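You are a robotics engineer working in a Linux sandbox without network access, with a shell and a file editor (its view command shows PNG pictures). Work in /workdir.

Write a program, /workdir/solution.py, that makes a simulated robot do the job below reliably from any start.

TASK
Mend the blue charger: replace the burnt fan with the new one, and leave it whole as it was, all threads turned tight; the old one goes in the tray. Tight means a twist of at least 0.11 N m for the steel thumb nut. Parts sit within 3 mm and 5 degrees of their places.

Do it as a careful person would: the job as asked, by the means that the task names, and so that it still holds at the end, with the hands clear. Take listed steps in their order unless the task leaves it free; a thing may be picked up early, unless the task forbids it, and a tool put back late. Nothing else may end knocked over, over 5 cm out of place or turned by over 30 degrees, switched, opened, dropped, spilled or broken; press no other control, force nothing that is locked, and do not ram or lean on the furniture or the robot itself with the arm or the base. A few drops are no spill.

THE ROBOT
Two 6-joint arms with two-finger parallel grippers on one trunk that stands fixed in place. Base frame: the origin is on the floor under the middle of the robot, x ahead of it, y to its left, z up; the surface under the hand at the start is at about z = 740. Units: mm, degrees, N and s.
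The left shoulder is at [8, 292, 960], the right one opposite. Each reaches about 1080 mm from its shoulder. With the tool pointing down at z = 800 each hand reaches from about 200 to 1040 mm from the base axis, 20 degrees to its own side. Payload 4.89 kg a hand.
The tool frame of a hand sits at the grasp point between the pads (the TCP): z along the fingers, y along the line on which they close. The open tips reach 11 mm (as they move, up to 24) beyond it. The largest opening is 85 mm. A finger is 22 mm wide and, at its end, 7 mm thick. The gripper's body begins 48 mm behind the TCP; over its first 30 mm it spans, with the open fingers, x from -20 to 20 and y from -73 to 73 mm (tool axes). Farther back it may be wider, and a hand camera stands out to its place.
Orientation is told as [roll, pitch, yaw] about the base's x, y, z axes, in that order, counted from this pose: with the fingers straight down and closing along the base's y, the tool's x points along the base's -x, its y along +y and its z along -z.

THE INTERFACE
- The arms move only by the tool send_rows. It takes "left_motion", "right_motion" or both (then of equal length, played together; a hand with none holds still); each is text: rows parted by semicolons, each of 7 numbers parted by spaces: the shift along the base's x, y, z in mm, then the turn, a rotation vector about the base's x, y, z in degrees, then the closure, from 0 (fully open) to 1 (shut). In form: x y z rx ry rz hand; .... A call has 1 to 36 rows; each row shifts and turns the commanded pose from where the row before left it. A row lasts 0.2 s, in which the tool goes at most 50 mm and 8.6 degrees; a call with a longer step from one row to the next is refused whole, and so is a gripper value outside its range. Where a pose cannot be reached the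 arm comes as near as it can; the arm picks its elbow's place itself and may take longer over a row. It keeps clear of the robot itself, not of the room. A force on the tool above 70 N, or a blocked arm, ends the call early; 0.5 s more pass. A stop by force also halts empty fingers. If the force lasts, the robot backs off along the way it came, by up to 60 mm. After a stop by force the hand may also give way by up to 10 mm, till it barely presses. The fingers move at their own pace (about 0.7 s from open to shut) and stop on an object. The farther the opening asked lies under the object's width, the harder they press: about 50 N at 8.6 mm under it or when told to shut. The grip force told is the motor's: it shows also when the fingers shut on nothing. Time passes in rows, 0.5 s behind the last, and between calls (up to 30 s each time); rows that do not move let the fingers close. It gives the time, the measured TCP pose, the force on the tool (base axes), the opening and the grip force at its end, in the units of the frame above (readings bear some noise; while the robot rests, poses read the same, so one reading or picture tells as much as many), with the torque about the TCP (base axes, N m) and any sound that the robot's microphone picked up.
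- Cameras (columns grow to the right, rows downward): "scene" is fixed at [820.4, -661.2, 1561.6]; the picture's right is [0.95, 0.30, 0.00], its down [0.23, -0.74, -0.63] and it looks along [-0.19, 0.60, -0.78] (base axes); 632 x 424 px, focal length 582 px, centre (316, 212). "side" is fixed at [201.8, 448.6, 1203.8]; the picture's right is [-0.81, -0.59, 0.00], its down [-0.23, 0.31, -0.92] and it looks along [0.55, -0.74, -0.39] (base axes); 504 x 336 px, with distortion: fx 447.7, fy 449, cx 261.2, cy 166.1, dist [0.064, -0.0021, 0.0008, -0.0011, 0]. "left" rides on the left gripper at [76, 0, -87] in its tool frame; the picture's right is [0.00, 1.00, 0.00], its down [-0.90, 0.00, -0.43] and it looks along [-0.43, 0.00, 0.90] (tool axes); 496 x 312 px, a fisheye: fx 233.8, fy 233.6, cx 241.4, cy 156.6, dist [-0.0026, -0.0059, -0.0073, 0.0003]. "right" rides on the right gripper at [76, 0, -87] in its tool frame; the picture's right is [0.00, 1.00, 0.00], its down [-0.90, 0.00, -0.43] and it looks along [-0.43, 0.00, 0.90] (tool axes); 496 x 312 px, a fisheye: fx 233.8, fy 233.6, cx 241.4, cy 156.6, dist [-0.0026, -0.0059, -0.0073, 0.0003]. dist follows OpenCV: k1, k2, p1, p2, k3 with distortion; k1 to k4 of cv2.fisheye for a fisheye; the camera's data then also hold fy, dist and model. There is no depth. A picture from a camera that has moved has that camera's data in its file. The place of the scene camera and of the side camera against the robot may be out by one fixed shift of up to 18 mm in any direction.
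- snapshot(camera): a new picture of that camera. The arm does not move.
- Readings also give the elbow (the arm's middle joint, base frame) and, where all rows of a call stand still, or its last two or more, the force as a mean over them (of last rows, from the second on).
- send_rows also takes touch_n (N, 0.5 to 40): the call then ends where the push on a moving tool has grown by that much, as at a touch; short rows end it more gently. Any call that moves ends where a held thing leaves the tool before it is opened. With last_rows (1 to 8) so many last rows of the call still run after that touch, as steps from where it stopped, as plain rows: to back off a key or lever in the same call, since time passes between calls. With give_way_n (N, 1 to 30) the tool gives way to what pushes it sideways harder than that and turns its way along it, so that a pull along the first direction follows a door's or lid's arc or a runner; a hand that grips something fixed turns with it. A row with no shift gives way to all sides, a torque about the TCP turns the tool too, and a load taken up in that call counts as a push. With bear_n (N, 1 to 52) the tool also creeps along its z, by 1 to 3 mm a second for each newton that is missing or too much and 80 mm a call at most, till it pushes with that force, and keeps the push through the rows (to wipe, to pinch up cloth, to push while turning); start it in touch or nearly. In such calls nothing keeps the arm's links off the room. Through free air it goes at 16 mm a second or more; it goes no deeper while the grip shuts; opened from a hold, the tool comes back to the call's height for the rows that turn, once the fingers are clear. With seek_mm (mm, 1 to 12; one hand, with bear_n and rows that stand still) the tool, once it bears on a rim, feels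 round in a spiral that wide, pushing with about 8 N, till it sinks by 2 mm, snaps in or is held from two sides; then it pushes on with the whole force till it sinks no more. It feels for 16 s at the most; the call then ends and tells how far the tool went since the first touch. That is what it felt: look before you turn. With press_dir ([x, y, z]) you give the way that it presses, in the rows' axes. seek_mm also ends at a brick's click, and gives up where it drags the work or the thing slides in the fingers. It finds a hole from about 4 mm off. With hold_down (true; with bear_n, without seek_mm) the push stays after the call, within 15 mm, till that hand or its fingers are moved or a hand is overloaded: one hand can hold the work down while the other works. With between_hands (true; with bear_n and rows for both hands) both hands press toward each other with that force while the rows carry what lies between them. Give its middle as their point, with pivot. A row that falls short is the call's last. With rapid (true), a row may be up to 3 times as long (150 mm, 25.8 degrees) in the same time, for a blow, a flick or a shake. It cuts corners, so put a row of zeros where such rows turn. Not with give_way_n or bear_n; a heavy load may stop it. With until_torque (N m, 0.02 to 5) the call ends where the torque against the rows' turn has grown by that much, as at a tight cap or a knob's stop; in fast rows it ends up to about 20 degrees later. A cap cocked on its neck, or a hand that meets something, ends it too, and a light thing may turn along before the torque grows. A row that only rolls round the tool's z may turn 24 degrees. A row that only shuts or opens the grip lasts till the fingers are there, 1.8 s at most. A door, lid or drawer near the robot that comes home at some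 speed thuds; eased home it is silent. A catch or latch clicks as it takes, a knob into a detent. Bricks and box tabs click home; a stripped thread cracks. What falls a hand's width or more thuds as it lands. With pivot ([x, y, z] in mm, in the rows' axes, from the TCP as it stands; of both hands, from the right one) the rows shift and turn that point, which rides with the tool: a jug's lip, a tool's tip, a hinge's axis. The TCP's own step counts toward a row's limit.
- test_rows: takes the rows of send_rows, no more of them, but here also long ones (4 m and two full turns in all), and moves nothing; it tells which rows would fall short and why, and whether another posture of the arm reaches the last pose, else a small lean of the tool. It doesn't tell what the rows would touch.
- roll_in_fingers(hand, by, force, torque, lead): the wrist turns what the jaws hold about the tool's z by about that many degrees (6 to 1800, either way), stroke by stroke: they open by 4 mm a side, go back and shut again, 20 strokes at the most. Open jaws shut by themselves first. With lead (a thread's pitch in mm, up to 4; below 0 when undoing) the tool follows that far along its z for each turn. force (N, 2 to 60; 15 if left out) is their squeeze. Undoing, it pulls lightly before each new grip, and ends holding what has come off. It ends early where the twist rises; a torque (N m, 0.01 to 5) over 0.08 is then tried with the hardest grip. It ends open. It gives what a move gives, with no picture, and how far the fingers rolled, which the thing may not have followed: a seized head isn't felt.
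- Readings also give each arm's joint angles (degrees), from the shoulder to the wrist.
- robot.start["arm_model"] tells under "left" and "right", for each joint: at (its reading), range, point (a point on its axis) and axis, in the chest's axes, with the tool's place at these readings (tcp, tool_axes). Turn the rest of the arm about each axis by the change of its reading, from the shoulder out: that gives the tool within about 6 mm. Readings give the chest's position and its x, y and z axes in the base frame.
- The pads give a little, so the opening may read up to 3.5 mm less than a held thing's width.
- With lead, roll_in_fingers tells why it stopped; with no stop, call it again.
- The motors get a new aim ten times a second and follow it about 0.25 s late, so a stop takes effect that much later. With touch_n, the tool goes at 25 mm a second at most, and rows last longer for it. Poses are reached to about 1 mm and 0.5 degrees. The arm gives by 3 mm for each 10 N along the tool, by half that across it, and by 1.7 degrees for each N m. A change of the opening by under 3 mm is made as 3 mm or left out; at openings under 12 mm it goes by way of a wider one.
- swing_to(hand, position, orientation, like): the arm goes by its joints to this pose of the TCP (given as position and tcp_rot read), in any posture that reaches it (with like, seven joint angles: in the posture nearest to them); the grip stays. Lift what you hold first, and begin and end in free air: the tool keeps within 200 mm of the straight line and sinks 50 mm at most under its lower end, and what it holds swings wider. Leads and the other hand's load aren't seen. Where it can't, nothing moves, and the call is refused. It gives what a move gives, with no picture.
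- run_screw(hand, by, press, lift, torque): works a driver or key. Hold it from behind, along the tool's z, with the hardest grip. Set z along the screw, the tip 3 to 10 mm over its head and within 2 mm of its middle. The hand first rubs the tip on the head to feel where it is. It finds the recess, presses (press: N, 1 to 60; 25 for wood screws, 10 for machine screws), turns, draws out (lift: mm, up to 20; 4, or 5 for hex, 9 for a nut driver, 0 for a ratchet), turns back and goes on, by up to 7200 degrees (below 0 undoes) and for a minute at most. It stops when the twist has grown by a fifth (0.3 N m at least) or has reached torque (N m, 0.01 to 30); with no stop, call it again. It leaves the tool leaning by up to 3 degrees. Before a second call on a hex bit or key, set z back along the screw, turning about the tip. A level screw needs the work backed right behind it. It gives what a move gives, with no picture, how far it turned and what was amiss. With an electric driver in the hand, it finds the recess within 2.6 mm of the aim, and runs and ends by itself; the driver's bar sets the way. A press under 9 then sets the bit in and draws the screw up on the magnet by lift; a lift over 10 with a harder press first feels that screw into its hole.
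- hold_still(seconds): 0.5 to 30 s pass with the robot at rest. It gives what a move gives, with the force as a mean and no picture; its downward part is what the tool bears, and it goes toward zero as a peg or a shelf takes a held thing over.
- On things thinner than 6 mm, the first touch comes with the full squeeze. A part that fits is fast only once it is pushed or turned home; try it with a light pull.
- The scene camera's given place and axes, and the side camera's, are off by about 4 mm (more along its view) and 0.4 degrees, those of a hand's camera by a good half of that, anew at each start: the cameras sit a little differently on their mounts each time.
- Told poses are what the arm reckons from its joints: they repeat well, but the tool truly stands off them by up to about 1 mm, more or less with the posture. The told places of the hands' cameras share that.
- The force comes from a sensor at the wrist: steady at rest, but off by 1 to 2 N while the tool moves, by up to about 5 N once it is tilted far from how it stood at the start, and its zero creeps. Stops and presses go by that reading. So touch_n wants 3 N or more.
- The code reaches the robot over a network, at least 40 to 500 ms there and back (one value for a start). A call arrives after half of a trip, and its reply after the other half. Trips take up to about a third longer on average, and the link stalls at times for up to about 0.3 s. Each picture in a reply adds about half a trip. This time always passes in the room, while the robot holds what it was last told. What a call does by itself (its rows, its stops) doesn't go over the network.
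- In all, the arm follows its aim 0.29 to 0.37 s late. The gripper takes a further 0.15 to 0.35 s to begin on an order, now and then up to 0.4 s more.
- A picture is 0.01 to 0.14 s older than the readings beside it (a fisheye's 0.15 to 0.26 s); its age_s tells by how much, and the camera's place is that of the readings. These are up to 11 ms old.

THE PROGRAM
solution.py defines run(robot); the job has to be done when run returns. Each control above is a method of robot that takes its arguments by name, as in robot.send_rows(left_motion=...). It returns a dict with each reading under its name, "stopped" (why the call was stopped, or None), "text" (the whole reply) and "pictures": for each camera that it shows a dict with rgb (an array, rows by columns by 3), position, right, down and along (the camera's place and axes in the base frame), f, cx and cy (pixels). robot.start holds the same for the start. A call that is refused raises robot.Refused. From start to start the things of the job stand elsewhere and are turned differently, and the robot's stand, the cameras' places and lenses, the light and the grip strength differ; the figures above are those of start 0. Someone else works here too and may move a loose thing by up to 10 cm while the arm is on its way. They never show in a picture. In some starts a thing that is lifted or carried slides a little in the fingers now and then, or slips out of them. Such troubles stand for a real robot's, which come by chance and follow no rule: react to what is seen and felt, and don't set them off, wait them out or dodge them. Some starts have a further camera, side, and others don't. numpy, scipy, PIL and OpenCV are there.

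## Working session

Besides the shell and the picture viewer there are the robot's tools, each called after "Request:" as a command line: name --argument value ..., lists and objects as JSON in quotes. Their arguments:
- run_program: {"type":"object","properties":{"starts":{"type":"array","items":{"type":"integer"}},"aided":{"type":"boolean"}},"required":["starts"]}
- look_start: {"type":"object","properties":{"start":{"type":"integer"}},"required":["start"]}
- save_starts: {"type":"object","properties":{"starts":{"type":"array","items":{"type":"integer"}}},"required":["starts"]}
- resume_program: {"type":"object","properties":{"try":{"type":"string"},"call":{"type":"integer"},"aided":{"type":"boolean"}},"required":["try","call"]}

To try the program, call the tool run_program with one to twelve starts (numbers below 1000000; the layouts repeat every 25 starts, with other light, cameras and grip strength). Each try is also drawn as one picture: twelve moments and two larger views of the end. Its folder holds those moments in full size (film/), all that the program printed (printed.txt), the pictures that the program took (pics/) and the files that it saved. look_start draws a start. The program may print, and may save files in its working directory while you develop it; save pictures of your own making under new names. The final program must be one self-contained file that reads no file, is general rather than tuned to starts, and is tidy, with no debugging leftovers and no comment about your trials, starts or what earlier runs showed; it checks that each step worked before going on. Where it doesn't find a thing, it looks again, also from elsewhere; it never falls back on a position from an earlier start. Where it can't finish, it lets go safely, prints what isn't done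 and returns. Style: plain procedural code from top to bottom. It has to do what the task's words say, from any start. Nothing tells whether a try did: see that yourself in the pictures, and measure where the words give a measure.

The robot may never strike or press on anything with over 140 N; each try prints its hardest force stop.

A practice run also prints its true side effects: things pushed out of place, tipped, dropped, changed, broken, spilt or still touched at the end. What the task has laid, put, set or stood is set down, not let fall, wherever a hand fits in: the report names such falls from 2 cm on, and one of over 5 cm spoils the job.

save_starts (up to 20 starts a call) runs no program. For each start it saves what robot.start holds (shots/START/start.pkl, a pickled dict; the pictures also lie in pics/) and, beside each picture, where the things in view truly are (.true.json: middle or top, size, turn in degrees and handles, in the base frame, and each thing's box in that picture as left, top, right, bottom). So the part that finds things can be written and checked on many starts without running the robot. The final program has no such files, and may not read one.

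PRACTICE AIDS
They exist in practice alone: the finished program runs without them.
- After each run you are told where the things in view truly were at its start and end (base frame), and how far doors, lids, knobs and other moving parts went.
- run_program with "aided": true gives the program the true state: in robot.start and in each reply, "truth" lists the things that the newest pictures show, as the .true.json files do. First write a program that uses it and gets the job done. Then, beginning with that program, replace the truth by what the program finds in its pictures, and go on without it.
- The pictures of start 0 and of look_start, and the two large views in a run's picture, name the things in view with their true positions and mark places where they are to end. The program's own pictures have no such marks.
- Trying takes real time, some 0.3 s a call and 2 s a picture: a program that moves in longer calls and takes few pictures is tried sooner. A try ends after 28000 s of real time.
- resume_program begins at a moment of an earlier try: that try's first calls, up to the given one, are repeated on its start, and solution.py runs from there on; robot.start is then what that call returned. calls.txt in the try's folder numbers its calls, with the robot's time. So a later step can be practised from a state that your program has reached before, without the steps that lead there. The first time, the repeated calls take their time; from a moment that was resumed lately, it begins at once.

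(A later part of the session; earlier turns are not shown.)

View /workdir/v/sheet_a.png

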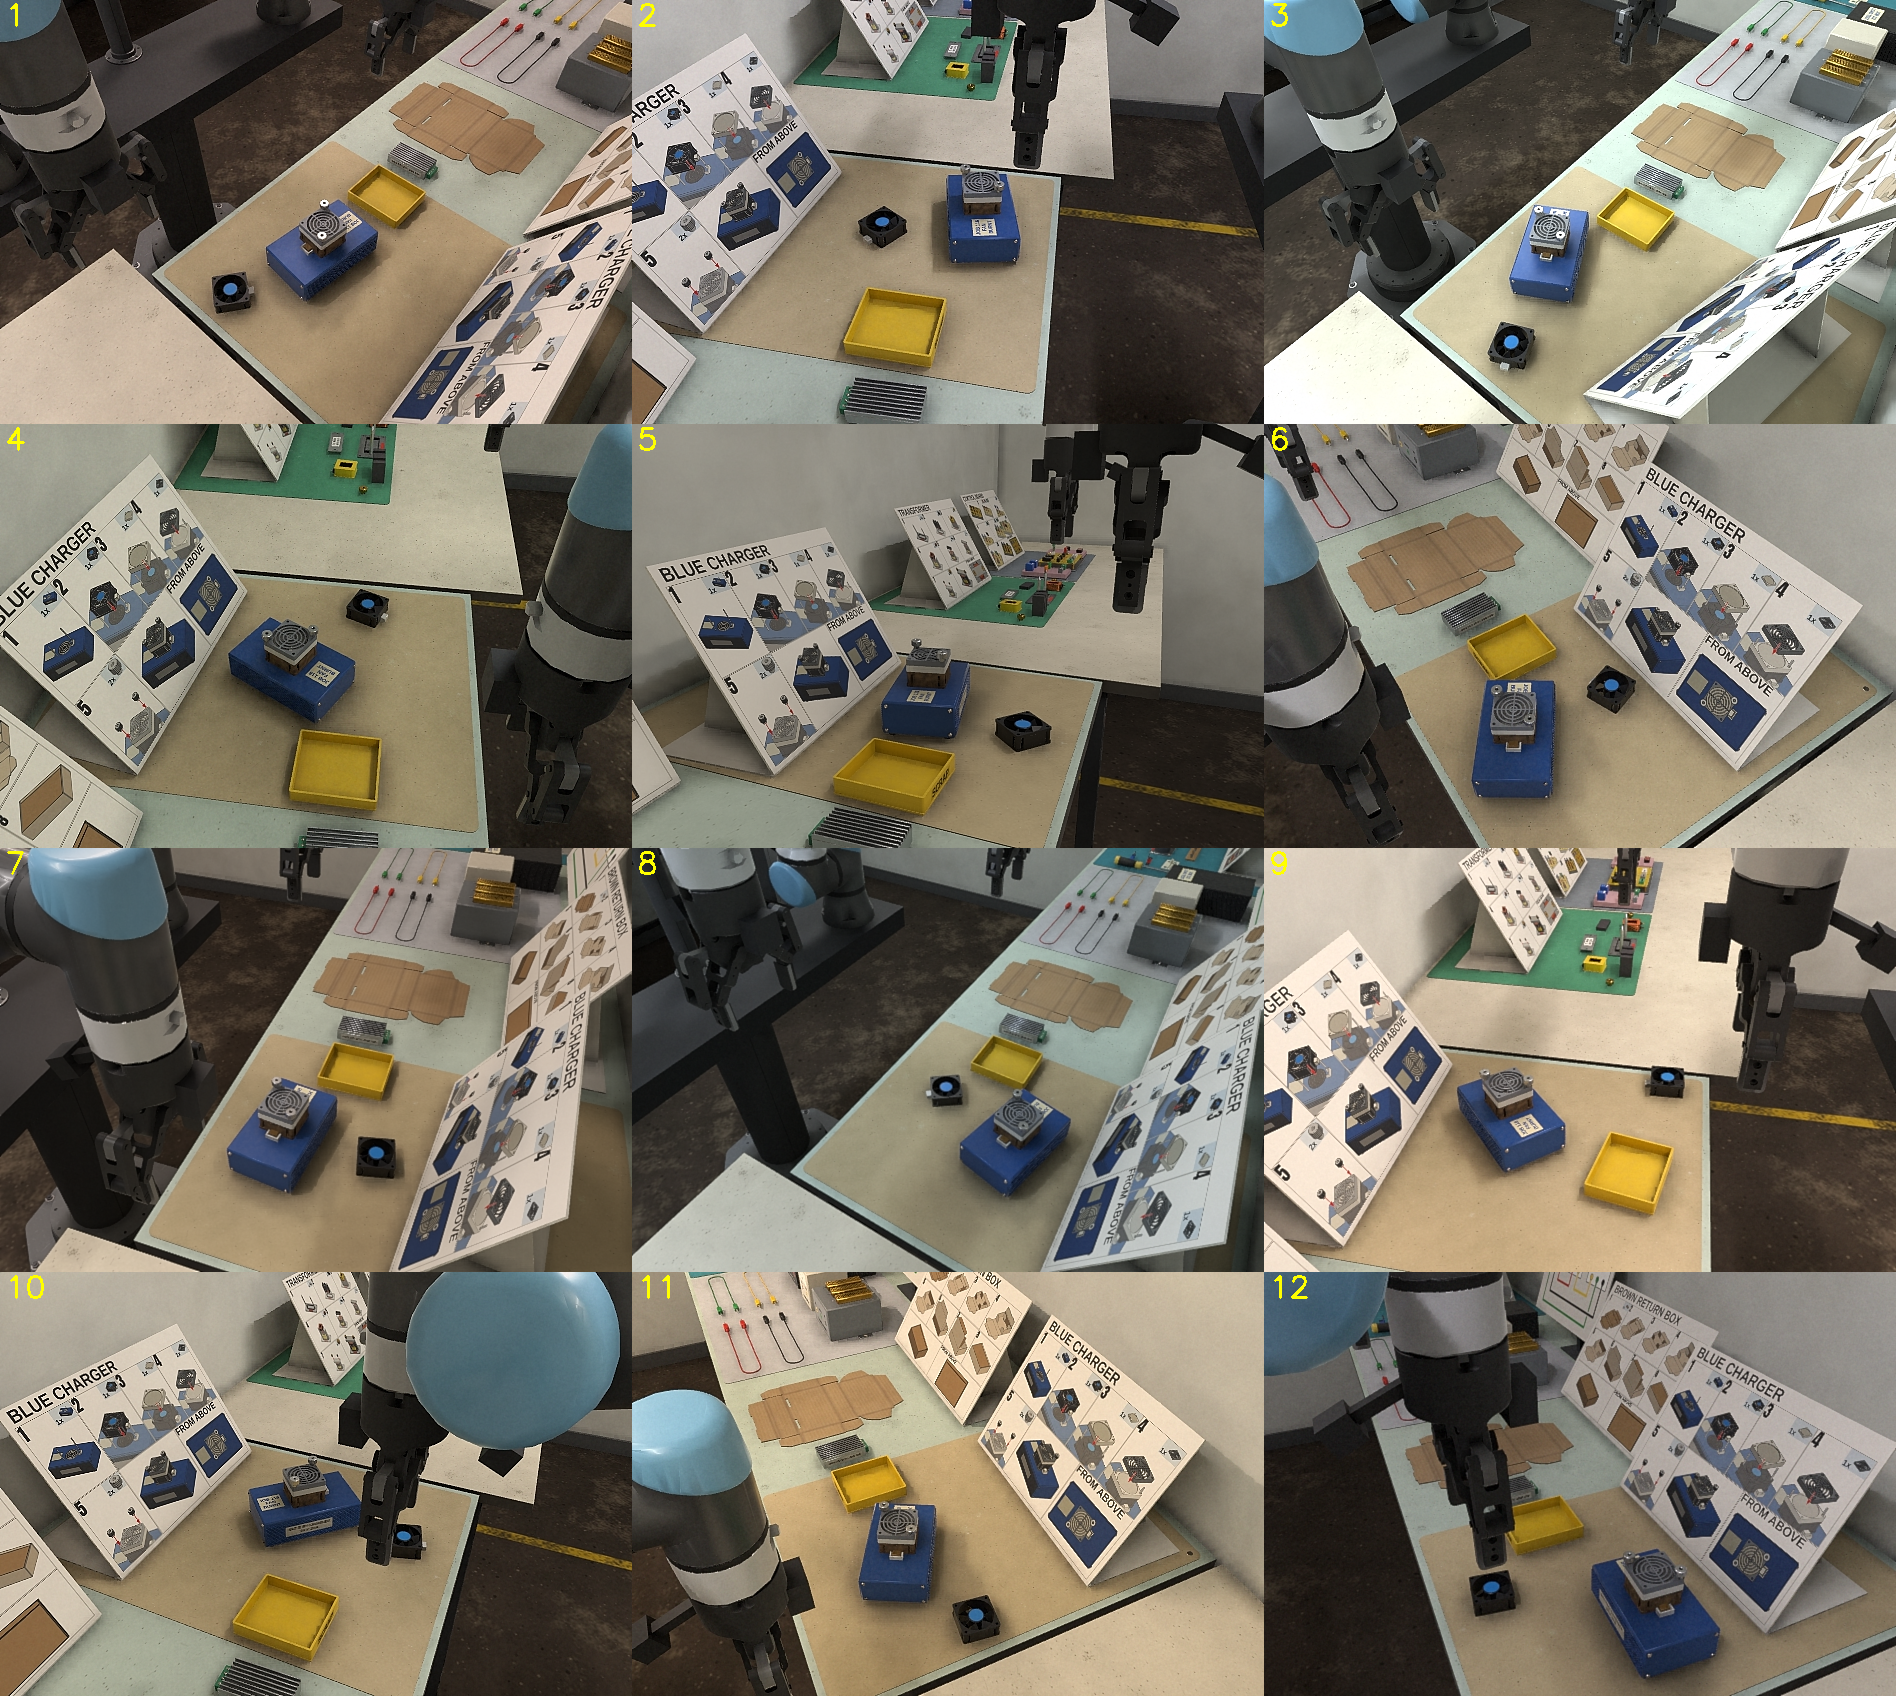

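View /workdir/v/sheet_b.png

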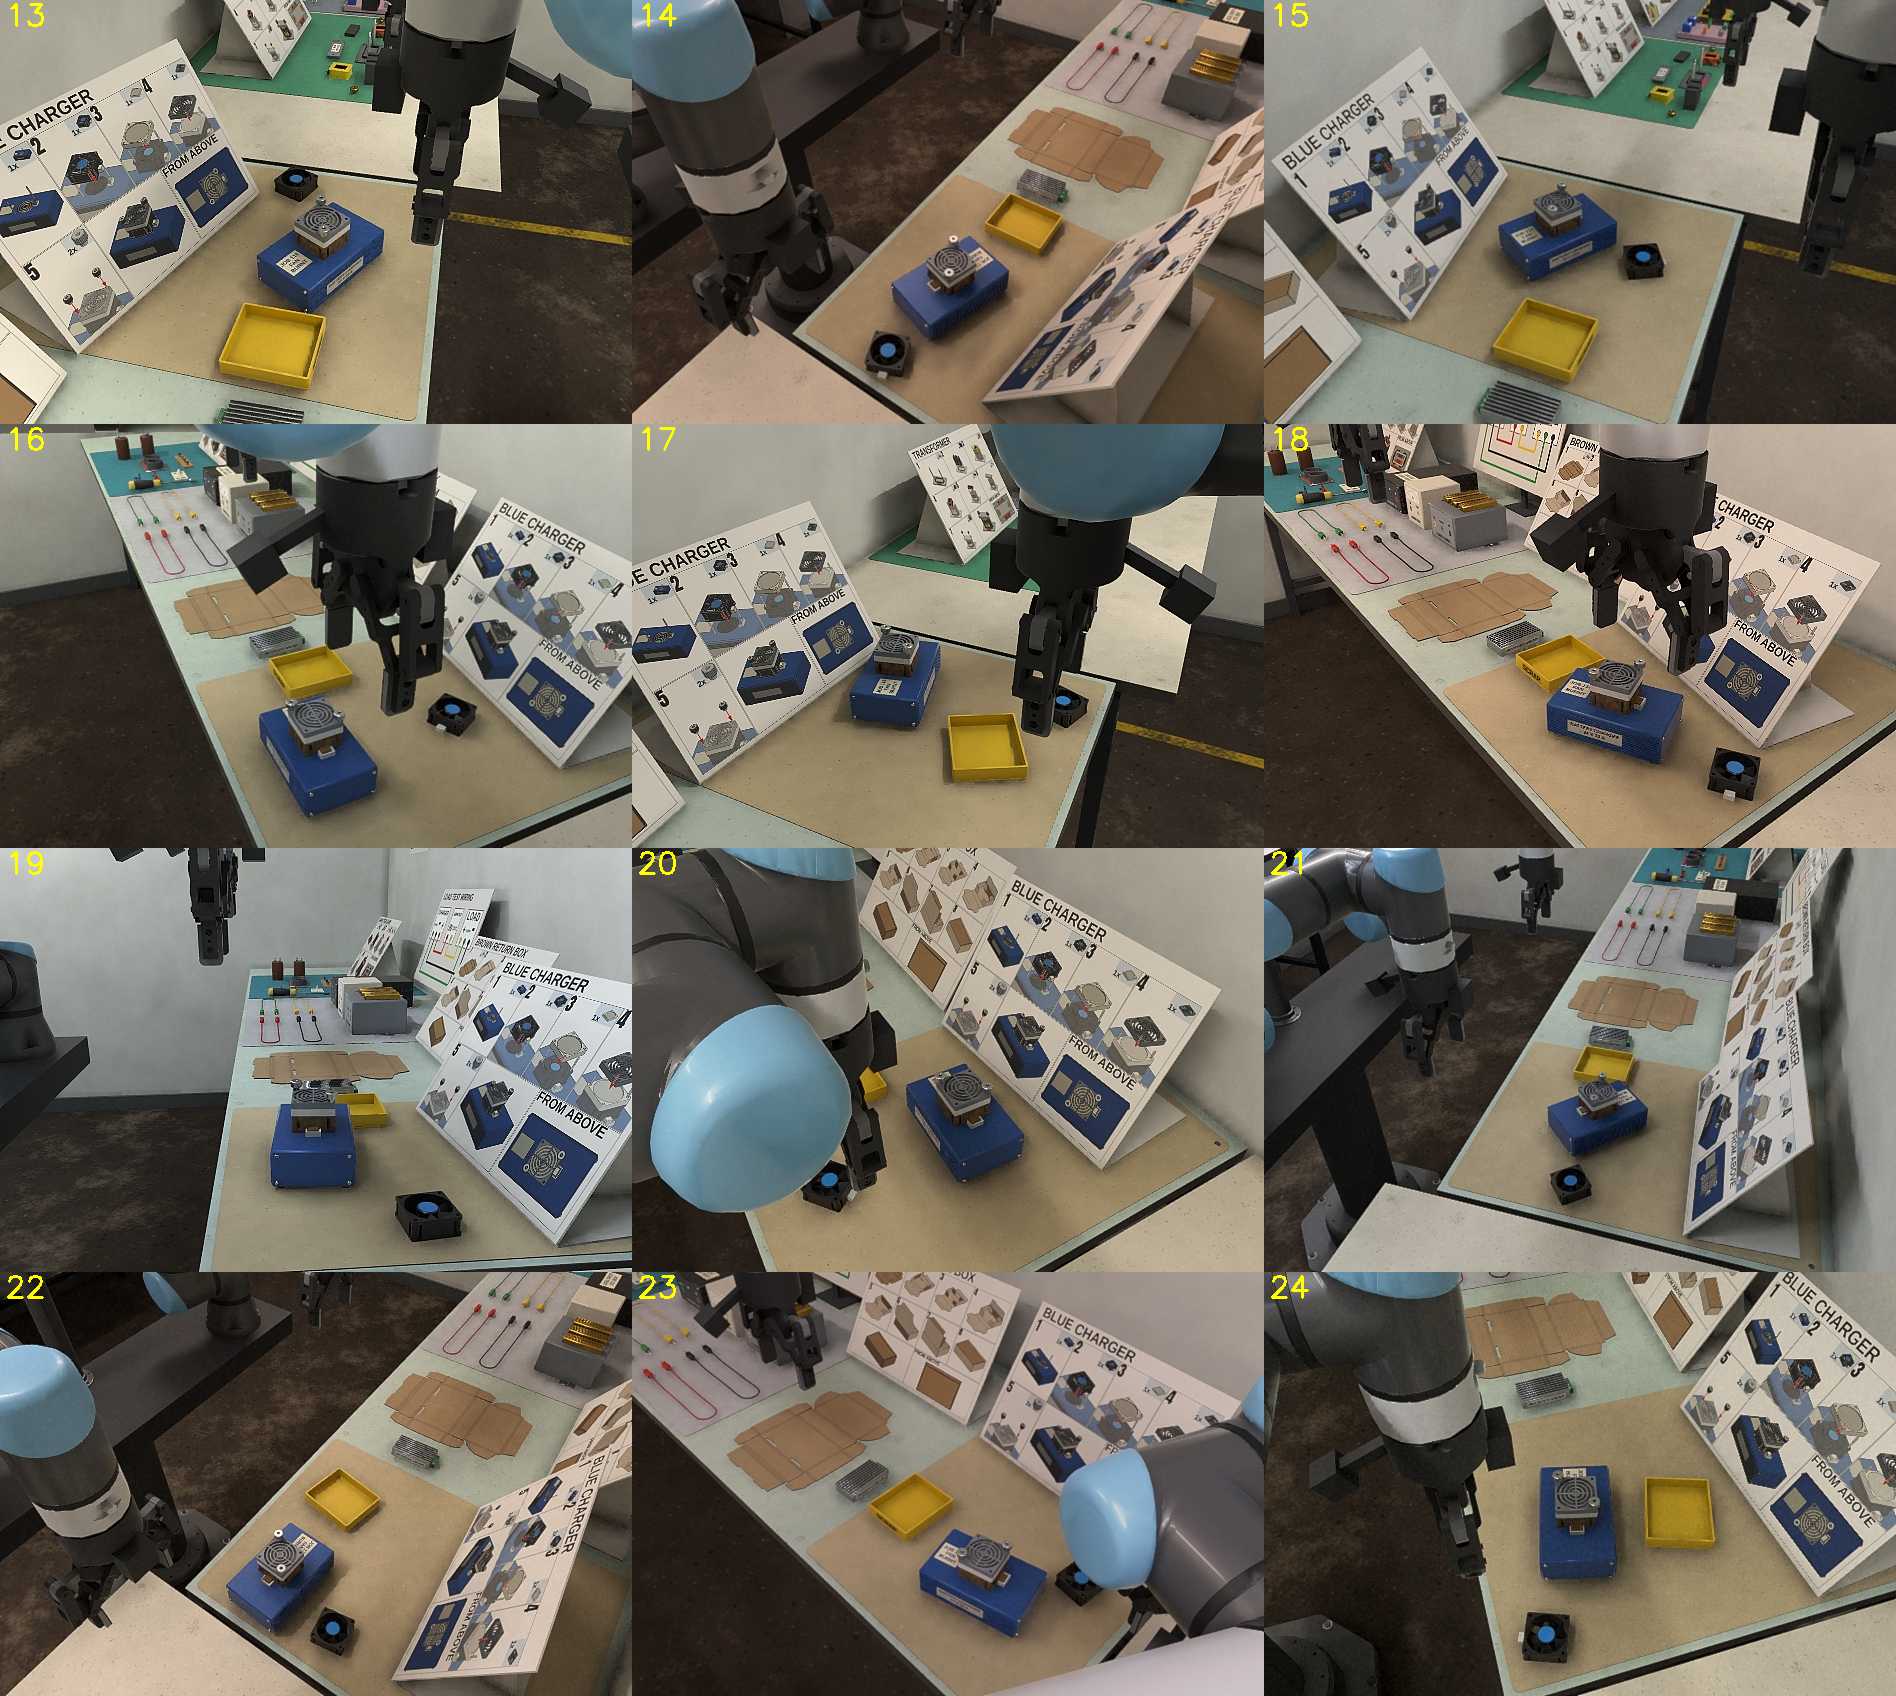

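```bash
cd /workdir; mkdir -p dev; cat > dev/base.py <<'EOF'
import math
import pickle
import numpy as np
import cv2
from scipy.spatial.transform import Rotation as Rot

DOWN = np.diag([-1.0, 1.0, -1.0])
S = {}

def tool_axes(rpy):
    return Rot.from_euler('xyz', rpy, degrees=True).as_matrix() @ DOWN

def rz(a):
    return Rot.from_euler('z', a, degrees=True).as_matrix()

def note(r):
    S['r'] = r
    return r

def pose(hand):
    r = S['r']
    return np.array(r[hand + '_position'], float), np.array(r[hand + '_tcp_rot'], float)

def brief(tag, hand='right'):
    r = S['r']
    print(tag, 't', r['clock'], r[hand + '_position'], r[hand + '_tcp_rot'], 'F', r[hand + '_force'], 'T', r[hand + '_ft_torque'], 'w', r[hand + '_grip_width'], r[hand + '_finger_force'], 'stop', r['stopped'])

def rows_text(rows):
    return '; '.join(' '.join('%.3f' % v for v in row) for row in rows)

def move(robot, hand, p, rpy, grip, step=45, settle=1, **kw):
    p0, r0 = pose(hand)
    d = np.array(p, float) - p0
    if rpy[0] == 0 and rpy[1] == 0 and abs(r0[0]) < 3 and abs(r0[1]) < 3:
        w = np.array([0, 0, rpy[2] - r0[2]])
    else:
        w = Rot.from_matrix(tool_axes(rpy) @ tool_axes(r0).T).as_rotvec(degrees=True)
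    n = max(1, math.ceil(np.linalg.norm(d) / step), math.ceil(np.linalg.norm(w) / 8.4))
    rows = [[*(d / n), *(w / n), grip]] * n + [[0] * 6 + [grip]] * settle
    while rows:
        r = note(robot.send_rows(**{hand + '_motion': rows_text(rows[:36])}, **kw))
        rows = rows[36:]
    return r

def snap(robot, cam, name):
    r = robot.snapshot(camera=cam)
    pic = r['pictures'][cam]
    d = dict(pic=pic, read={k: v for k, v in S['r'].items() if k not in ('pictures',)}, truth=r.get('truth'))
    pickle.dump(d, open(name + '.pkl', 'wb'))
    return pic

def thing(truth, name):
    if isinstance(truth, dict):
        truth = truth['things']
    return [t for t in truth if t['name'] == name and 'centre' in t]
EOF
cat > dev/e1.py <<'EOF'

def run(robot):
    note(robot.start)
    T = robot.start['truth']
    print(T)
    ch = thing(T, 'blue charger')[0]
    nf = thing(T, 'new fan')[0]
    c = np.array(ch['centre']); yaw = ch['yaw']
    r = move(robot, 'right', [c[0], c[1], 1000], [0, 0, 0], 0)
    print(r['text']); print(r.keys(), r['pictures'].keys())
    snap(robot, 'right', 'a0')
    for k, (z, dy) in enumerate([(930, 0), (880, 0), (880, 90), (880, -90)]):
        move(robot, 'right', [c[0], c[1], z], [0, 0, yaw + 90 + dy], 0)
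        brief('v')
        snap(robot, 'right', 'b%d' % k)
    move(robot, 'right', [c[0], c[1], 900], [0, 0, 0], 0)
    c = np.array(nf['centre'])
    move(robot, 'right', [c[0], c[1], 900], [0, 0, nf['yaw'] + 90], 0)
    snap(robot, 'right', 'c0')
    move(robot, 'right', [c[0], c[1], 800], [0, 0, nf['yaw'] + 90], 0)
    snap(robot, 'right', 'c1')
    move(robot, 'right', [c[0], c[1], 800], [0, 0, nf['yaw'] + 180], 0)
    snap(robot, 'right', 'c2')
    move(robot, 'right', [c[0], c[1], 950], [0, 0, 0], 0)
    move(robot, 'right', [c[0], -100, 950], [0, -35, 0], 0)
    snap(robot, 'right', 'd0')
    r = robot.snapshot(camera='scene')
    print(r.keys()); print(r['text'])
EOF
cat dev/base.py dev/e1.py > solution.py
```

```text
(no output)
```

Request:
run_program --starts '[0]' --aided true

```text
start 0: the program ran to its end; ended at 31 s after 21 calls; force stops 0; side effects: none; picture: runs/003_start0/film.png
truly, at the start (base frame, mm): blue charger middle [622.0, -146.0, 795.0], turned -86.0 degrees; new fan middle [823.0, -61.0, 754.0], turned -100.0 degrees; white dust filter middle [622.0, -146.0, 828.0], turned -86.0 degrees; grey finger guard middle [622.0, -146.0, 837.0], turned -86.0 degrees; steel thumb nut middle [595.0, -122.0, 848.0], turned -86.0 degrees; steel thumb nut middle [648.0, -169.0, 848.0], turned -86.0 degrees; burnt fan middle [622.0, -150.0, 810.0], turned -86.0 degrees; tray top [709.0, 40.0, 746.0], turned -90.0 degrees; silver finned converter middle [694.0, 161.0, 752.0], turned 3.0 degrees; tray middle [709.0, 40.0, 754.0], turned -90.0 degrees; brown return box right front ear middle [607.0, 250.0, 741.0], turned to -0.0 degrees (shut 90.0, open 0.0); brown return box right side middle [676.0, 250.0, 741.0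], turned to 0.0 degrees (shut 90.0, open 0.0); brown return box right back ear middle [743.0, 250.0, 741.0], turned to 0.0 degrees (shut 90.0, open 0.0); brown return box inner wall middle [563.0, 350.0, 741.0], turned to 0.0 degrees (shut 90.0, open 0.0); brown return box wall top middle [585.0, 350.0, 741.0], turned to -0.0 degrees (shut 90.0, open 0.0); brown return box front wall middle [607.0, 350.0, 741.0], turned to -0.0 degrees (shut 90.0, open 0.0)
truly, at the end (base frame, mm): blue charger middle [622.0, -146.0, 795.0], turned -86.0 degrees; new fan middle [823.0, -61.0, 754.0], turned -100.0 degrees; white dust filter middle [622.0, -146.0, 828.0], turned -86.0 degrees; grey finger guard middle [622.0, -146.0, 837.0], turned -86.0 degrees; steel thumb nut middle [595.0, -122.0, 848.0], turned -86.0 degrees; steel thumb nut middle [648.0, -169.0, 848.0], turned -86.0 degrees; burnt fan middle [622.0, -150.0, 810.0], turned -86.0 degrees; tray top [709.0, 40.0, 746.0], turned -90.0 degrees; fan leaflet middle [1015.0, -146.0, 874.0], turned -93.0 degrees; tray middle [709.0, 40.0, 754.0], turned -90.0 degrees; silver finned converter middle [694.0, 161.0, 752.0], turned 3.0 degrees; brown return box right front ear middle [607.0, 250.0, 741.0], turned to -0.0 degrees (shut 90.0, open 0.0); brown return box right side middle [676.0, 250.0, 741.0], turned to 0.0 degrees (shut 90.0, open 0.0); brown return box right back ear middle [743.0, 250.0, 741.0], turned to 0.0 degrees (shut 90.0, open 0.0); brown return box inner wall middle [563.0, 350.0, 741.0], turned to 0.0 degrees (shut 90.0, open 0.0); brown return box wall top middle [585.0, 350.0, 741.0], turned to -0.0 degrees (shut 90.0, open 0.0)
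truly, parts that move: brown return box right front ear turns from 90 (shut) to 0 (open) degrees: -0 at the start, -0 to -0 on the way, -0 at the end; brown return box right side turns from 90 (shut) to 0 (open) degrees: 0 at the start, 0 to 0 on the way, 0 at the end; brown return box right back ear turns from 90 (shut) to 0 (open) degrees: 0 at the start, 0 to 0 on the way, 0 at the end; brown return box inner wall turns from 90 (shut) to 0 (open) degrees: 0 at the start, 0 to 0 on the way, 0 at the end; brown return box wall top turns from 90 (shut) to 0 (open) degrees: -0 at the start, -0 to -0 on the way, -0 at the end; brown return box front wall turns from 90 (shut) to 0 (open) degrees: -0 at the start, -0 to -0 on the way, -0 at the end; brown return box right lid wing turns from 90 (shut) to 0 (open) degrees: 0 at the start, 0 to 0 on the way, 0 at the end
right back ear', 'centre': [743.0, 250.0, 741.0], 'handles': [[759.0, 254.0, 741.0]], 'moves': 'turns', 'axis': [0.0, -1.0, 0.0], 'pivot': [721.0, 249.0, 741.0], 'now': 0.0, 'shut_open': [90.0, 0.0]}, {'name': 'brown return box inner wall', 'centre': [563.0, 350.0, 741.0], 'handles': [[552.0, 350.0, 741.0]], 'moves': 'turns', 'axis': [0.0, 1.0, 0.0], 'pivot': [582.0, 350.0, 741.0], 'now': 0.0, 'shut_open': [90.0, 0.0]}, {'name': 'brown return box wall top', 'centre': [585.0, 350.0, 741.0], 'moves': 'turns', 'axis': [0.0, 1.0, 0.0], 'pivot': [589.0, 350.0, 741.0], 'now': -0.0, 'shut_open': [90.0, 0.0]}, {'name': 'brown return box front wall', 'centre': [607.0, 350.0, 741.0], 'moves': 'turns', 'axis': [0.0, 1.0, 0.0], 'pivot': [627.0, 350.0, 741.0], 'now': -0.0, 'shut_open': [90.0, 0.0]}]
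clock: 2.3
left_position: [555.6, 74.0, 1023.6]
left_tcp_rot: [0.0, 0.0, 0.1]
left_force: [0.3, -0.4, -0.1]
left_ft_torque: [0.05, 0.05, 0.0]
left_grip_width: 85.1
left_finger_force: 0.1
left_joint angles: [22.1, 15.2, 0.0, 90.2, 105.5, 90.0, 22.2]
left_elbow: [160.9, 371.0, 1370.0]
right_position: [621.8, -146.1, 999.8]
right_tcp_rot: [-0.1, 0.0, 0.0]
right_force: [0.1, -0.9, -0.9]
right_ft_torque: [0.14, 0.01, 0.0]
right_grip_width: 85.1
right_finger_force: 0.0
right_joint angles: [13.6, 18.9, 0.0, 89.0, 107.8, 90.1, 13.6]
right_elbow: [191.9, -381.0, 1361.9]
right joints allow a turn about the tool's z of: [160.0, -180.0]
chest position: [-0.0, 0.0, 960.0]
chest axes: [[1.0, 0.0001, 0.0], [-0.0001, 1.0, 0.0001], [0.0, -0.0001, 1.0]]
dict_keys(['stopped', 'text', 'clock', 'left_position', 'left_tcp_rot', 'left_force', 'left_ft_torque', 'left_grip_width', 'left_finger_force', 'left_joint angles', 'left_elbow', 'right_position', 'right_tcp_rot', 'right_force', 'right_ft_torque', 'right_grip_width', 'right_finger_force', 'right_joint angles', 'right_elbow', "right joints allow a turn about the tool's z of", 'chest position', 'chest axes', 'truth', 'pictures']) dict_keys([])
v t 4.0 [622.0, -145.7, 929.8] [0.1, -0.1, 4.1] F [-0.2, -0.4, 0.0] T [0.07, -0.02, 0.02] w 85.1 0.1 stop None
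v t 5.6 [621.8, -145.6, 880.4] [0.1, -0.1, 4.1] F [-0.1, -0.3, 0.1] T [0.05, 0.01, 0.01] w 85.1 0.0 stop None
v t 9.0 [621.9, -145.7, 880.6] [0.0, 0.1, 93.7] F [0.6, -0.4, -0.1] T [0.06, 0.11, 0.0] w 85.1 0.0 stop None
v t 14.6 [621.8, -145.9, 880.4] [-0.1, -0.2, -85.8] F [0.0, -0.1, -0.4] T [0.03, 0.01, 0.0] w 85.1 0.1 stop None
dict_keys(['stopped', 'text', 'taken', 'truth', 'pictures'])
taken
```

```bash
cd /workdir; ls runs/003_start0 runs/003_start0/*/; cat runs/003_start0/calls.txt | cut -c1-200; cat > dev/show.py <<'EOF'
import sys,pickle,cv2,numpy as np
# usage: show.py out scale cols files...
out,sc,cols=sys.argv[1],float(sys.argv[2]),int(sys.argv[3])
ims=[]
for f in sys.argv[4:]:
    if f.endswith('.pkl'):
        im=pickle.load(open(f,'rb'))['pic']['rgb'][...,::-1].copy()
    else: im=cv2.imread(f)
    im=cv2.resize(im,None,fx=sc,fy=sc,interpolation=cv2.INTER_CUBIC)
    cv2.putText(im,f.split('/')[-1],(5,20),0,0.6,(0,255,255),2)
    ims.append(im)
H=max(i.shape[0] for i in ims);W=max(i.shape[1] for i in ims)
ims=[cv2.copyMakeBorder(i,0,H-i.shape[0],0,W-i.shape[1],0) for i in ims]
while len(ims)%cols: ims.append(ims[0]*0)
cv2.imwrite(out,np.vstack([np.hstack(ims[k:k+cols]) for k in range(0,len(ims),cols)]))
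EOF
R=runs/003_start0; python3 dev/show.py v/a.png 2 2 $R/b1.pkl $R/b2.pkl $R/b3.pkl $R/c1.pkl $R/c2.pkl $R/d0.pkl
```

```text
runs/003_start0:
a0.pkl
b0.pkl
b1.pkl
b2.pkl
b3.pkl
c0.pkl
c1.pkl
c2.pkl
calls.txt
d0.pkl
film
film.png
pics
printed.txt
solution.py

runs/003_start0/film/:
00_0s.png
01_6s.png
02_6s.png
03_15s.png
04_20s.png
05_20s.png
06_25s.png
07_25s.png
08_31s.png
09_31s.png
10_31s.png
11_31s.png

runs/003_start0/pics/:
000_left.json
000_left.png
000_right.json
000_right.png
000_scene.json
000_scene.png
000_side.json
000_side.png
002_right.json
002_right.png
004_right.json
004_right.png
007_right.json
007_right.png
009_right.json
009_right.png
012_right.json
012_right.png
016_right.json
016_right.png
018_right.json
018_right.png
021_right.json
021_right.png
025_right.json
025_right.png
026_scene.json
026_scene.png
1 2.3 s send_rows
2 2.5 s snapshot
3 4.0 s send_rows
4 4.1 s snapshot
5 5.6 s send_rows
6 5.8 s snapshot
7 9.0 s send_rows
8 9.2 s snapshot
9 14.6 s send_rows
10 14.8 s snapshot
11 18.1 s send_rows
12 20.1 s send_rows
13 20.2 s snapshot
14 22.0 s send_rows
15 22.1 s snapshot
16 25.4 s send_rows
17 25.6 s snapshot
18 28.6 s send_rows
19 30.6 s send_rows
20 30.8 s snapshot
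21 31.0 s snapshot
```

View /workdir/v/a.png

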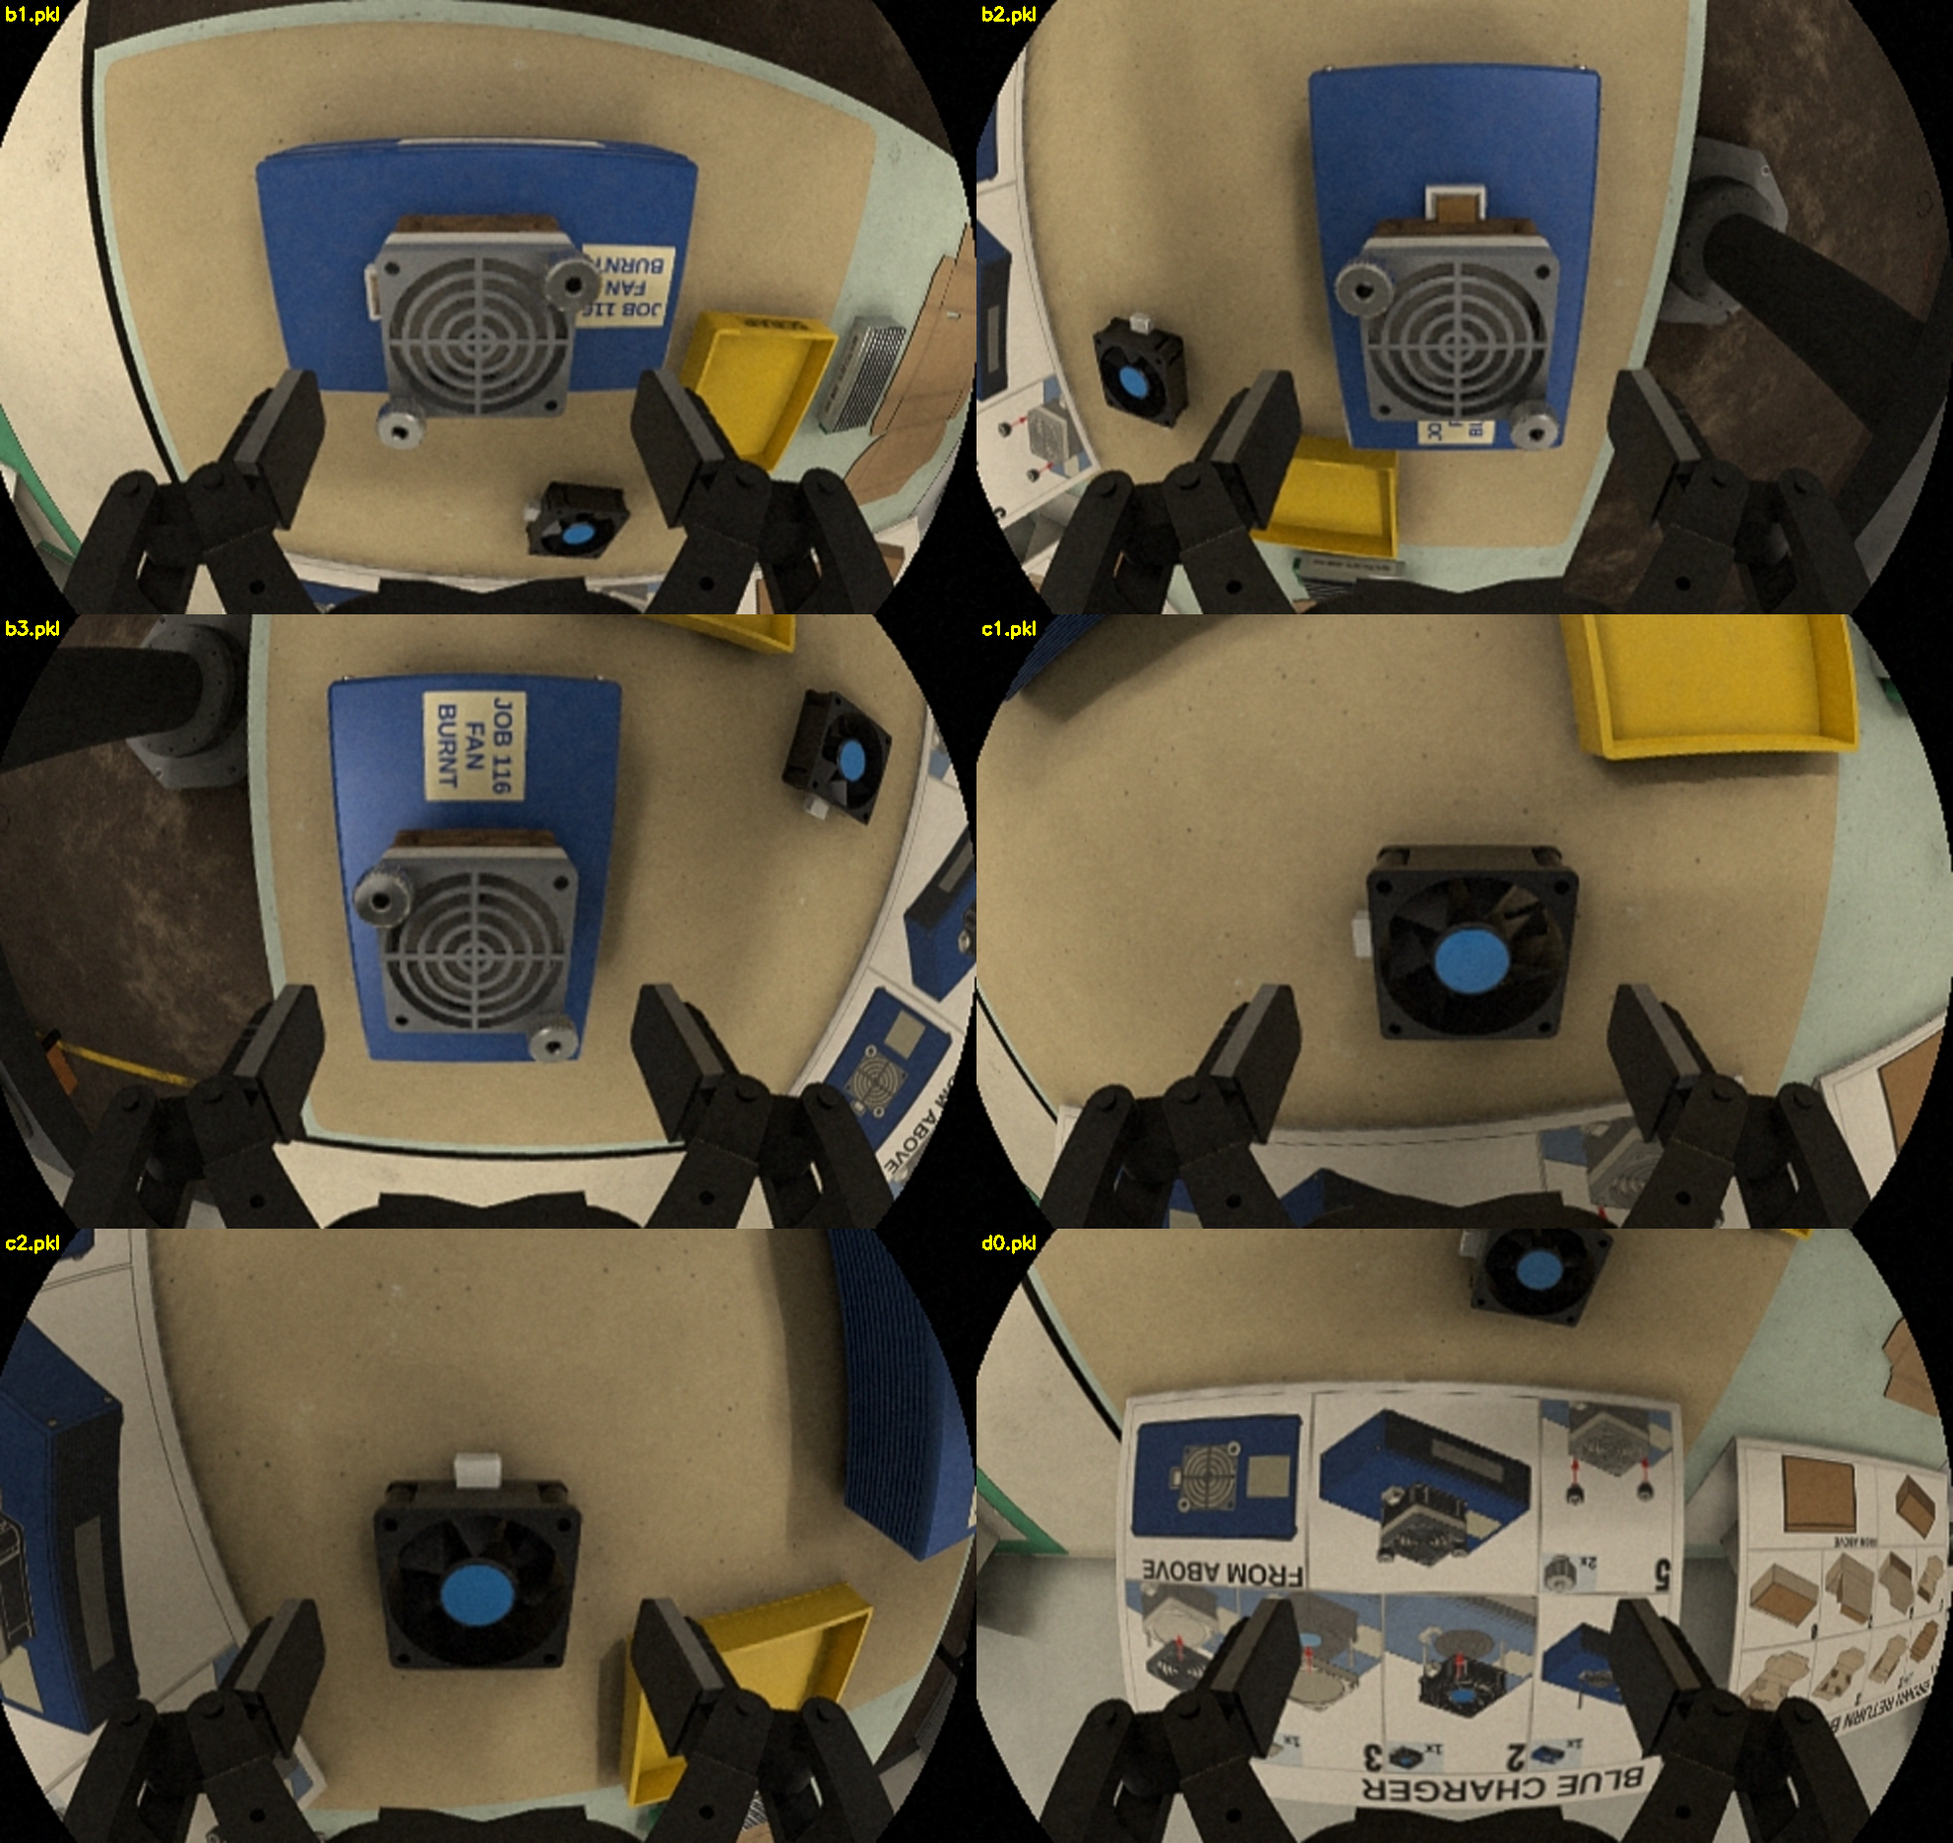

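```bash
cd /workdir; cat >> dev/base.py <<'EOF'

def project(pic, pts):
    """Pixel places of base-frame points."""
    d = np.asarray(pts, float) - pic['position']
    x, y, z = d @ pic['right'], d @ pic['down'], d @ pic['along']
    k = pic.get('dist')
    if pic.get('model') == 'fisheye':
        r = np.hypot(x, y) + 1e-9
        t = np.arctan2(r, z)
        t2 = t * t
        s = t * (1 + t2 * (k[0] + t2 * (k[1] + t2 * (k[2] + t2 * k[3])))) / r
        s = np.where(t > 1.45, 1e3, s)
        u, v = x * s, y * s
    else:
        z = np.maximum(z, 1e-3)
        u, v = x / z, y / z
        if k is not None:
            r2 = np.minimum(u * u + v * v, 4)
            s = 1 + r2 * (k[0] + r2 * (k[1] + r2 * k[4]))
            u, v = (u * s + 2 * k[2] * u * v + k[3] * (r2 + 2 * u * u), v * s + k[2] * (r2 + 2 * v * v) + 2 * k[3] * u * v)
    return np.stack([pic['f'] * u + pic['cx'], pic.get('fy', pic['f']) * v + pic['cy']], -1)

def plan_view(pic, c, yaw, half, res, img=None):
    """Top view: columns along local x, rows along local -y."""
    a = np.arange(-half, half + res / 2, res)
    X, Y = np.meshgrid(a, -a)
    P = np.stack([X, Y, 0 * X], -1) @ rz(yaw).T + np.asarray(c, float)
    uv = project(pic, P).astype(np.float32)
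    return cv2.remap(pic['rgb'] if img is None else img, uv[..., 0], uv[..., 1], cv2.INTER_CUBIC)
EOF
cat > dev/t1.py <<'EOF'
from base import *
R='../runs/003_start0/'
ims=[]
for n,c,yaw in [('b1',[622,-146,841],-86),('b2',[622,-146,841],-86),('b3',[622,-146,841],-86),('b2',[622,-146,798],-86),('c1',[823.8,-56.5,767],-100),('c2',[823.8,-56.5,767],-100)]:
    d=pickle.load(open(R+n+'.pkl','rb'))
    im=plan_view(d['pic'],c,yaw,50,0.2)[...,::-1].copy()
    if n[0]=='c': im=(255*(im/255.)**0.5).astype(np.uint8)
    for x in(-25,25):
        for y in (-25,25): cv2.drawMarker(im,(250+x*5,250+y*5),(0,0,255),0,9)
    cv2.drawMarker(im,(250,250),(0,0,255),0,9)
    cv2.rectangle(im,(100,100),(400,400),(0,255,0),1)
    ims.append(im)
    p=d['pic'];r=d['read'];A=tool_axes(r['right_tcp_rot'])
    print(n,A.T@(p['position']-r['right_position']),A.T@p['right'],A.T@p['along'],p['age_s'])
cv2.imwrite('../v/a.png',np.vstack([np.hstack(ims[:3]),np.hstack(ims[3:])]))
print(d['truth'])
EOF
cd dev; python3 t1.py | cut -c1-900
```

```text
b1 [ 75.64257024   0.16918089 -86.03198792] [-4.04500168e-04  1.00003296e+00 -4.53912155e-04] [-4.31066823e-01  2.97153787e-04  9.02355621e-01] 0.229
b2 [ 7.54100039e+01 -4.34101797e-02 -8.60685159e+01] [-4.31096750e-04  9.99956516e-01  3.99248203e-04] [-4.31536073e-01 -5.47508654e-04  9.02148202e-01] 0.237
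b3 [ 75.57758439   0.20788516 -86.06483325] [-4.35259267e-04  9.99952298e-01 -1.54372689e-03] [-0.42938401  0.0011972   0.90310362] 0.251
b2 [ 7.54100039e+01 -4.34101797e-02 -8.60685159e+01] [-4.31096750e-04  9.99956516e-01  3.99248203e-04] [-4.31536073e-01 -5.47508654e-04  9.02148202e-01] 0.237
c1 [ 75.37175613   0.20654323 -86.43723571] [-2.54894485e-03  9.99965890e-01 -6.18393930e-04] [-4.30542959e-01 -5.25001916e-04  9.02606290e-01] 0.248
c2 [ 7.55402464e+01  6.55721021e-02 -8.59319899e+01] [-1.52482141e-03  9.99952429e-01 -3.52097077e-04] [-4.31042410e-01 -4.22626483e-04  9.02354322e-01] 0.255
[{'name': 'blue charger', 'centre': [622.0, -146.0, 795.0], 'size': [176.0, 108.0, 108.0], 'yaw': -86.0, 'tilt': 0, 'foot_top_z': [742.0, 849.0]}, {'name': 'new fan', 'centre': [823.0, -61.0, 754.0], 'size': [69.0, 60.0, 25.0], 'yaw': -100.0, 'tilt': 0, 'foot_top_z': [742.0, 767.0]}, {'name': 'white dust filter', 'centre': [622.0, -146.0, 828.0], 'size': [60.0, 60.0, 10.0], 'yaw': -86.0, 'tilt': 0, 'foot_top_z': [823.0, 833.0]}, {'name': 'grey finger guard', 'centre': [622.0, -146.0, 837.0], 'size': [60.0, 60.0, 9.0], 'yaw': -86.0, 'tilt': 0, 'foot_top_z': [833.0, 842.0]}, {'name': 'steel thumb nut', 'centre': [595.0, -122.0, 848.0], 'size': [16.0, 16.0, 14.0], 'yaw': -86.0, 'tilt': 0, 'foot_top_z': [841.0, 855.0]}, {'name': 'steel thumb nut', 'centre': [648.0, -169.0, 848.0], 'size': [16.0, 16.0, 14.0], 'yaw': -86.0, 'tilt': 0, 'foot_top_z': [841.0, 855.0]}, {'name': 'burnt fan', 'centr
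```

View /workdir/v/a.png

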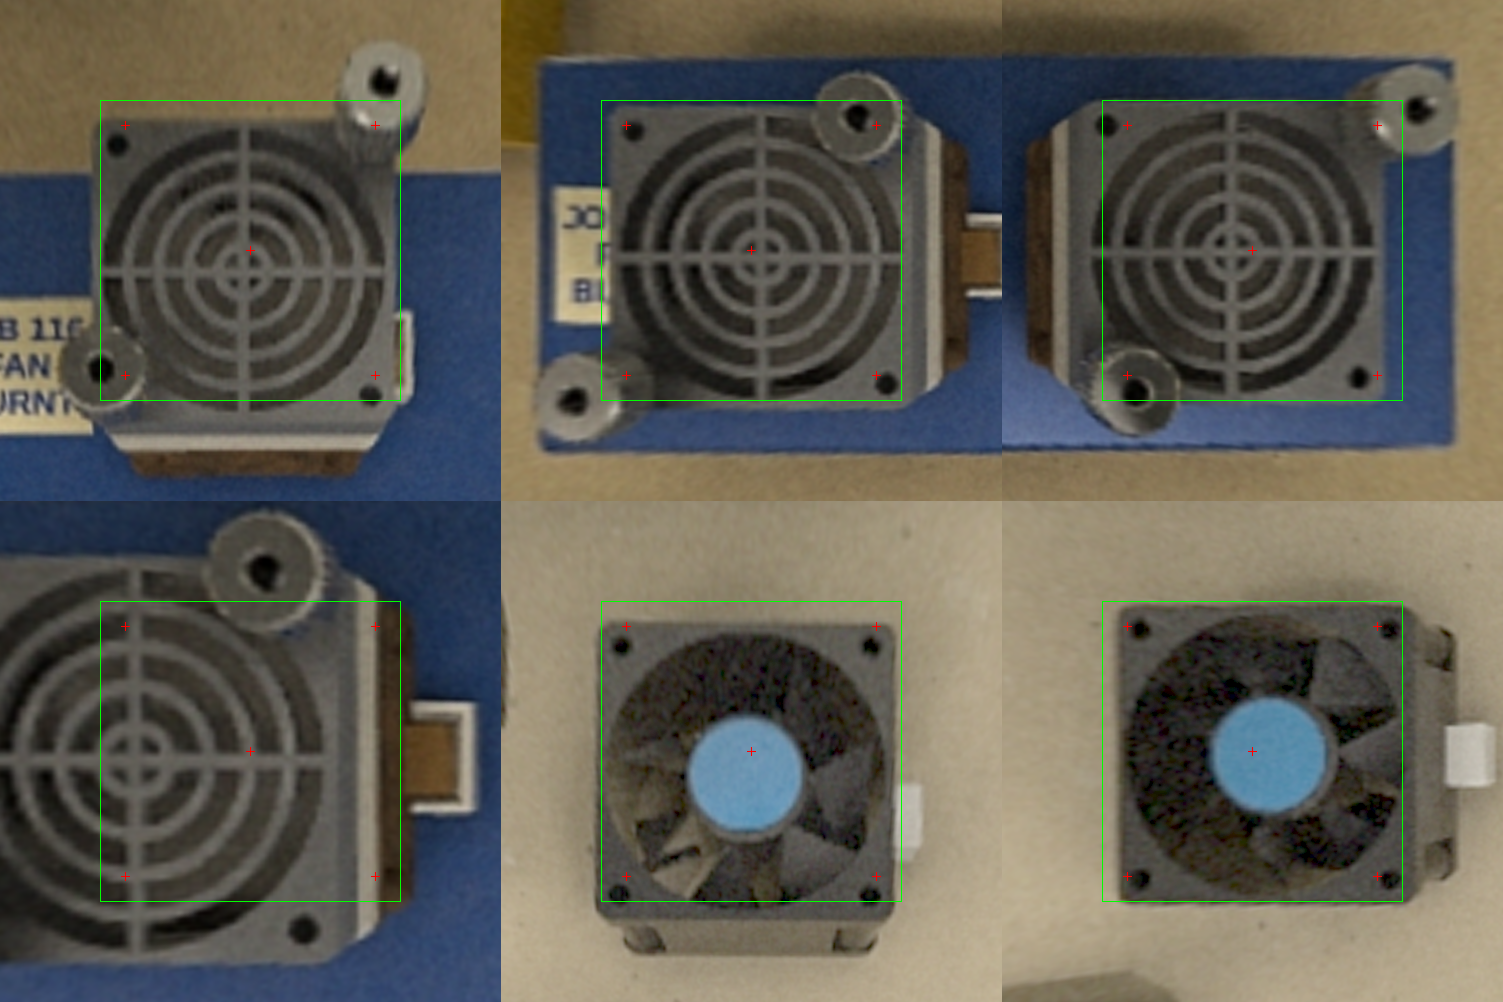

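```bash
cd /workdir; cat > dev/e2.py <<'EOF'

def short(r):
    return ' | '.join(l for l in r['text'].split('\n') if not l.startswith(('left', 'chest', 'right_elbow')))

def tr(robot, names, cam='right'):
    r = robot.snapshot(camera=cam)
    for t in r['truth']:
        if t['name'] in names and 'centre' in t:
            print('    ', t['name'], t['centre'], t['yaw'], t['tilt'], t['foot_top_z'])

def run(robot):
    note(robot.start)
    T = robot.start['truth']
    ch = thing(T, 'blue charger')[0]
    c = np.array(ch['centre']); yaw = ch['yaw']
    n = c + rz(yaw) @ [-25, -25, 0]
    move(robot, 'right', [n[0], n[1], 1000], [0, 0, 0], 0.6)
    move(robot, 'right', [n[0], n[1], 890], [0, 0, 0], 0.6)
    brief('over')
    snap(robot, 'right', 'n0')
    move(robot, 'right', [n[0], n[1], 867.5], [0, 0, 0], 0.6)
    brief('at')
    snap(robot, 'right', 'n1')
    for k in range(4):
        r = note(robot.roll_in_fingers(hand='right', by=-720, lead=-1.0, force=30))
        print(short(r))
        snap(robot, 'right', 'n2_%d' % k)
        tr(robot, ['steel thumb nut', 'blue charger'])
        if r['right_grip_width'] < 17:
            break
EOF
cat dev/base.py dev/e2.py > solution.py
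```

```text
(no output)
```

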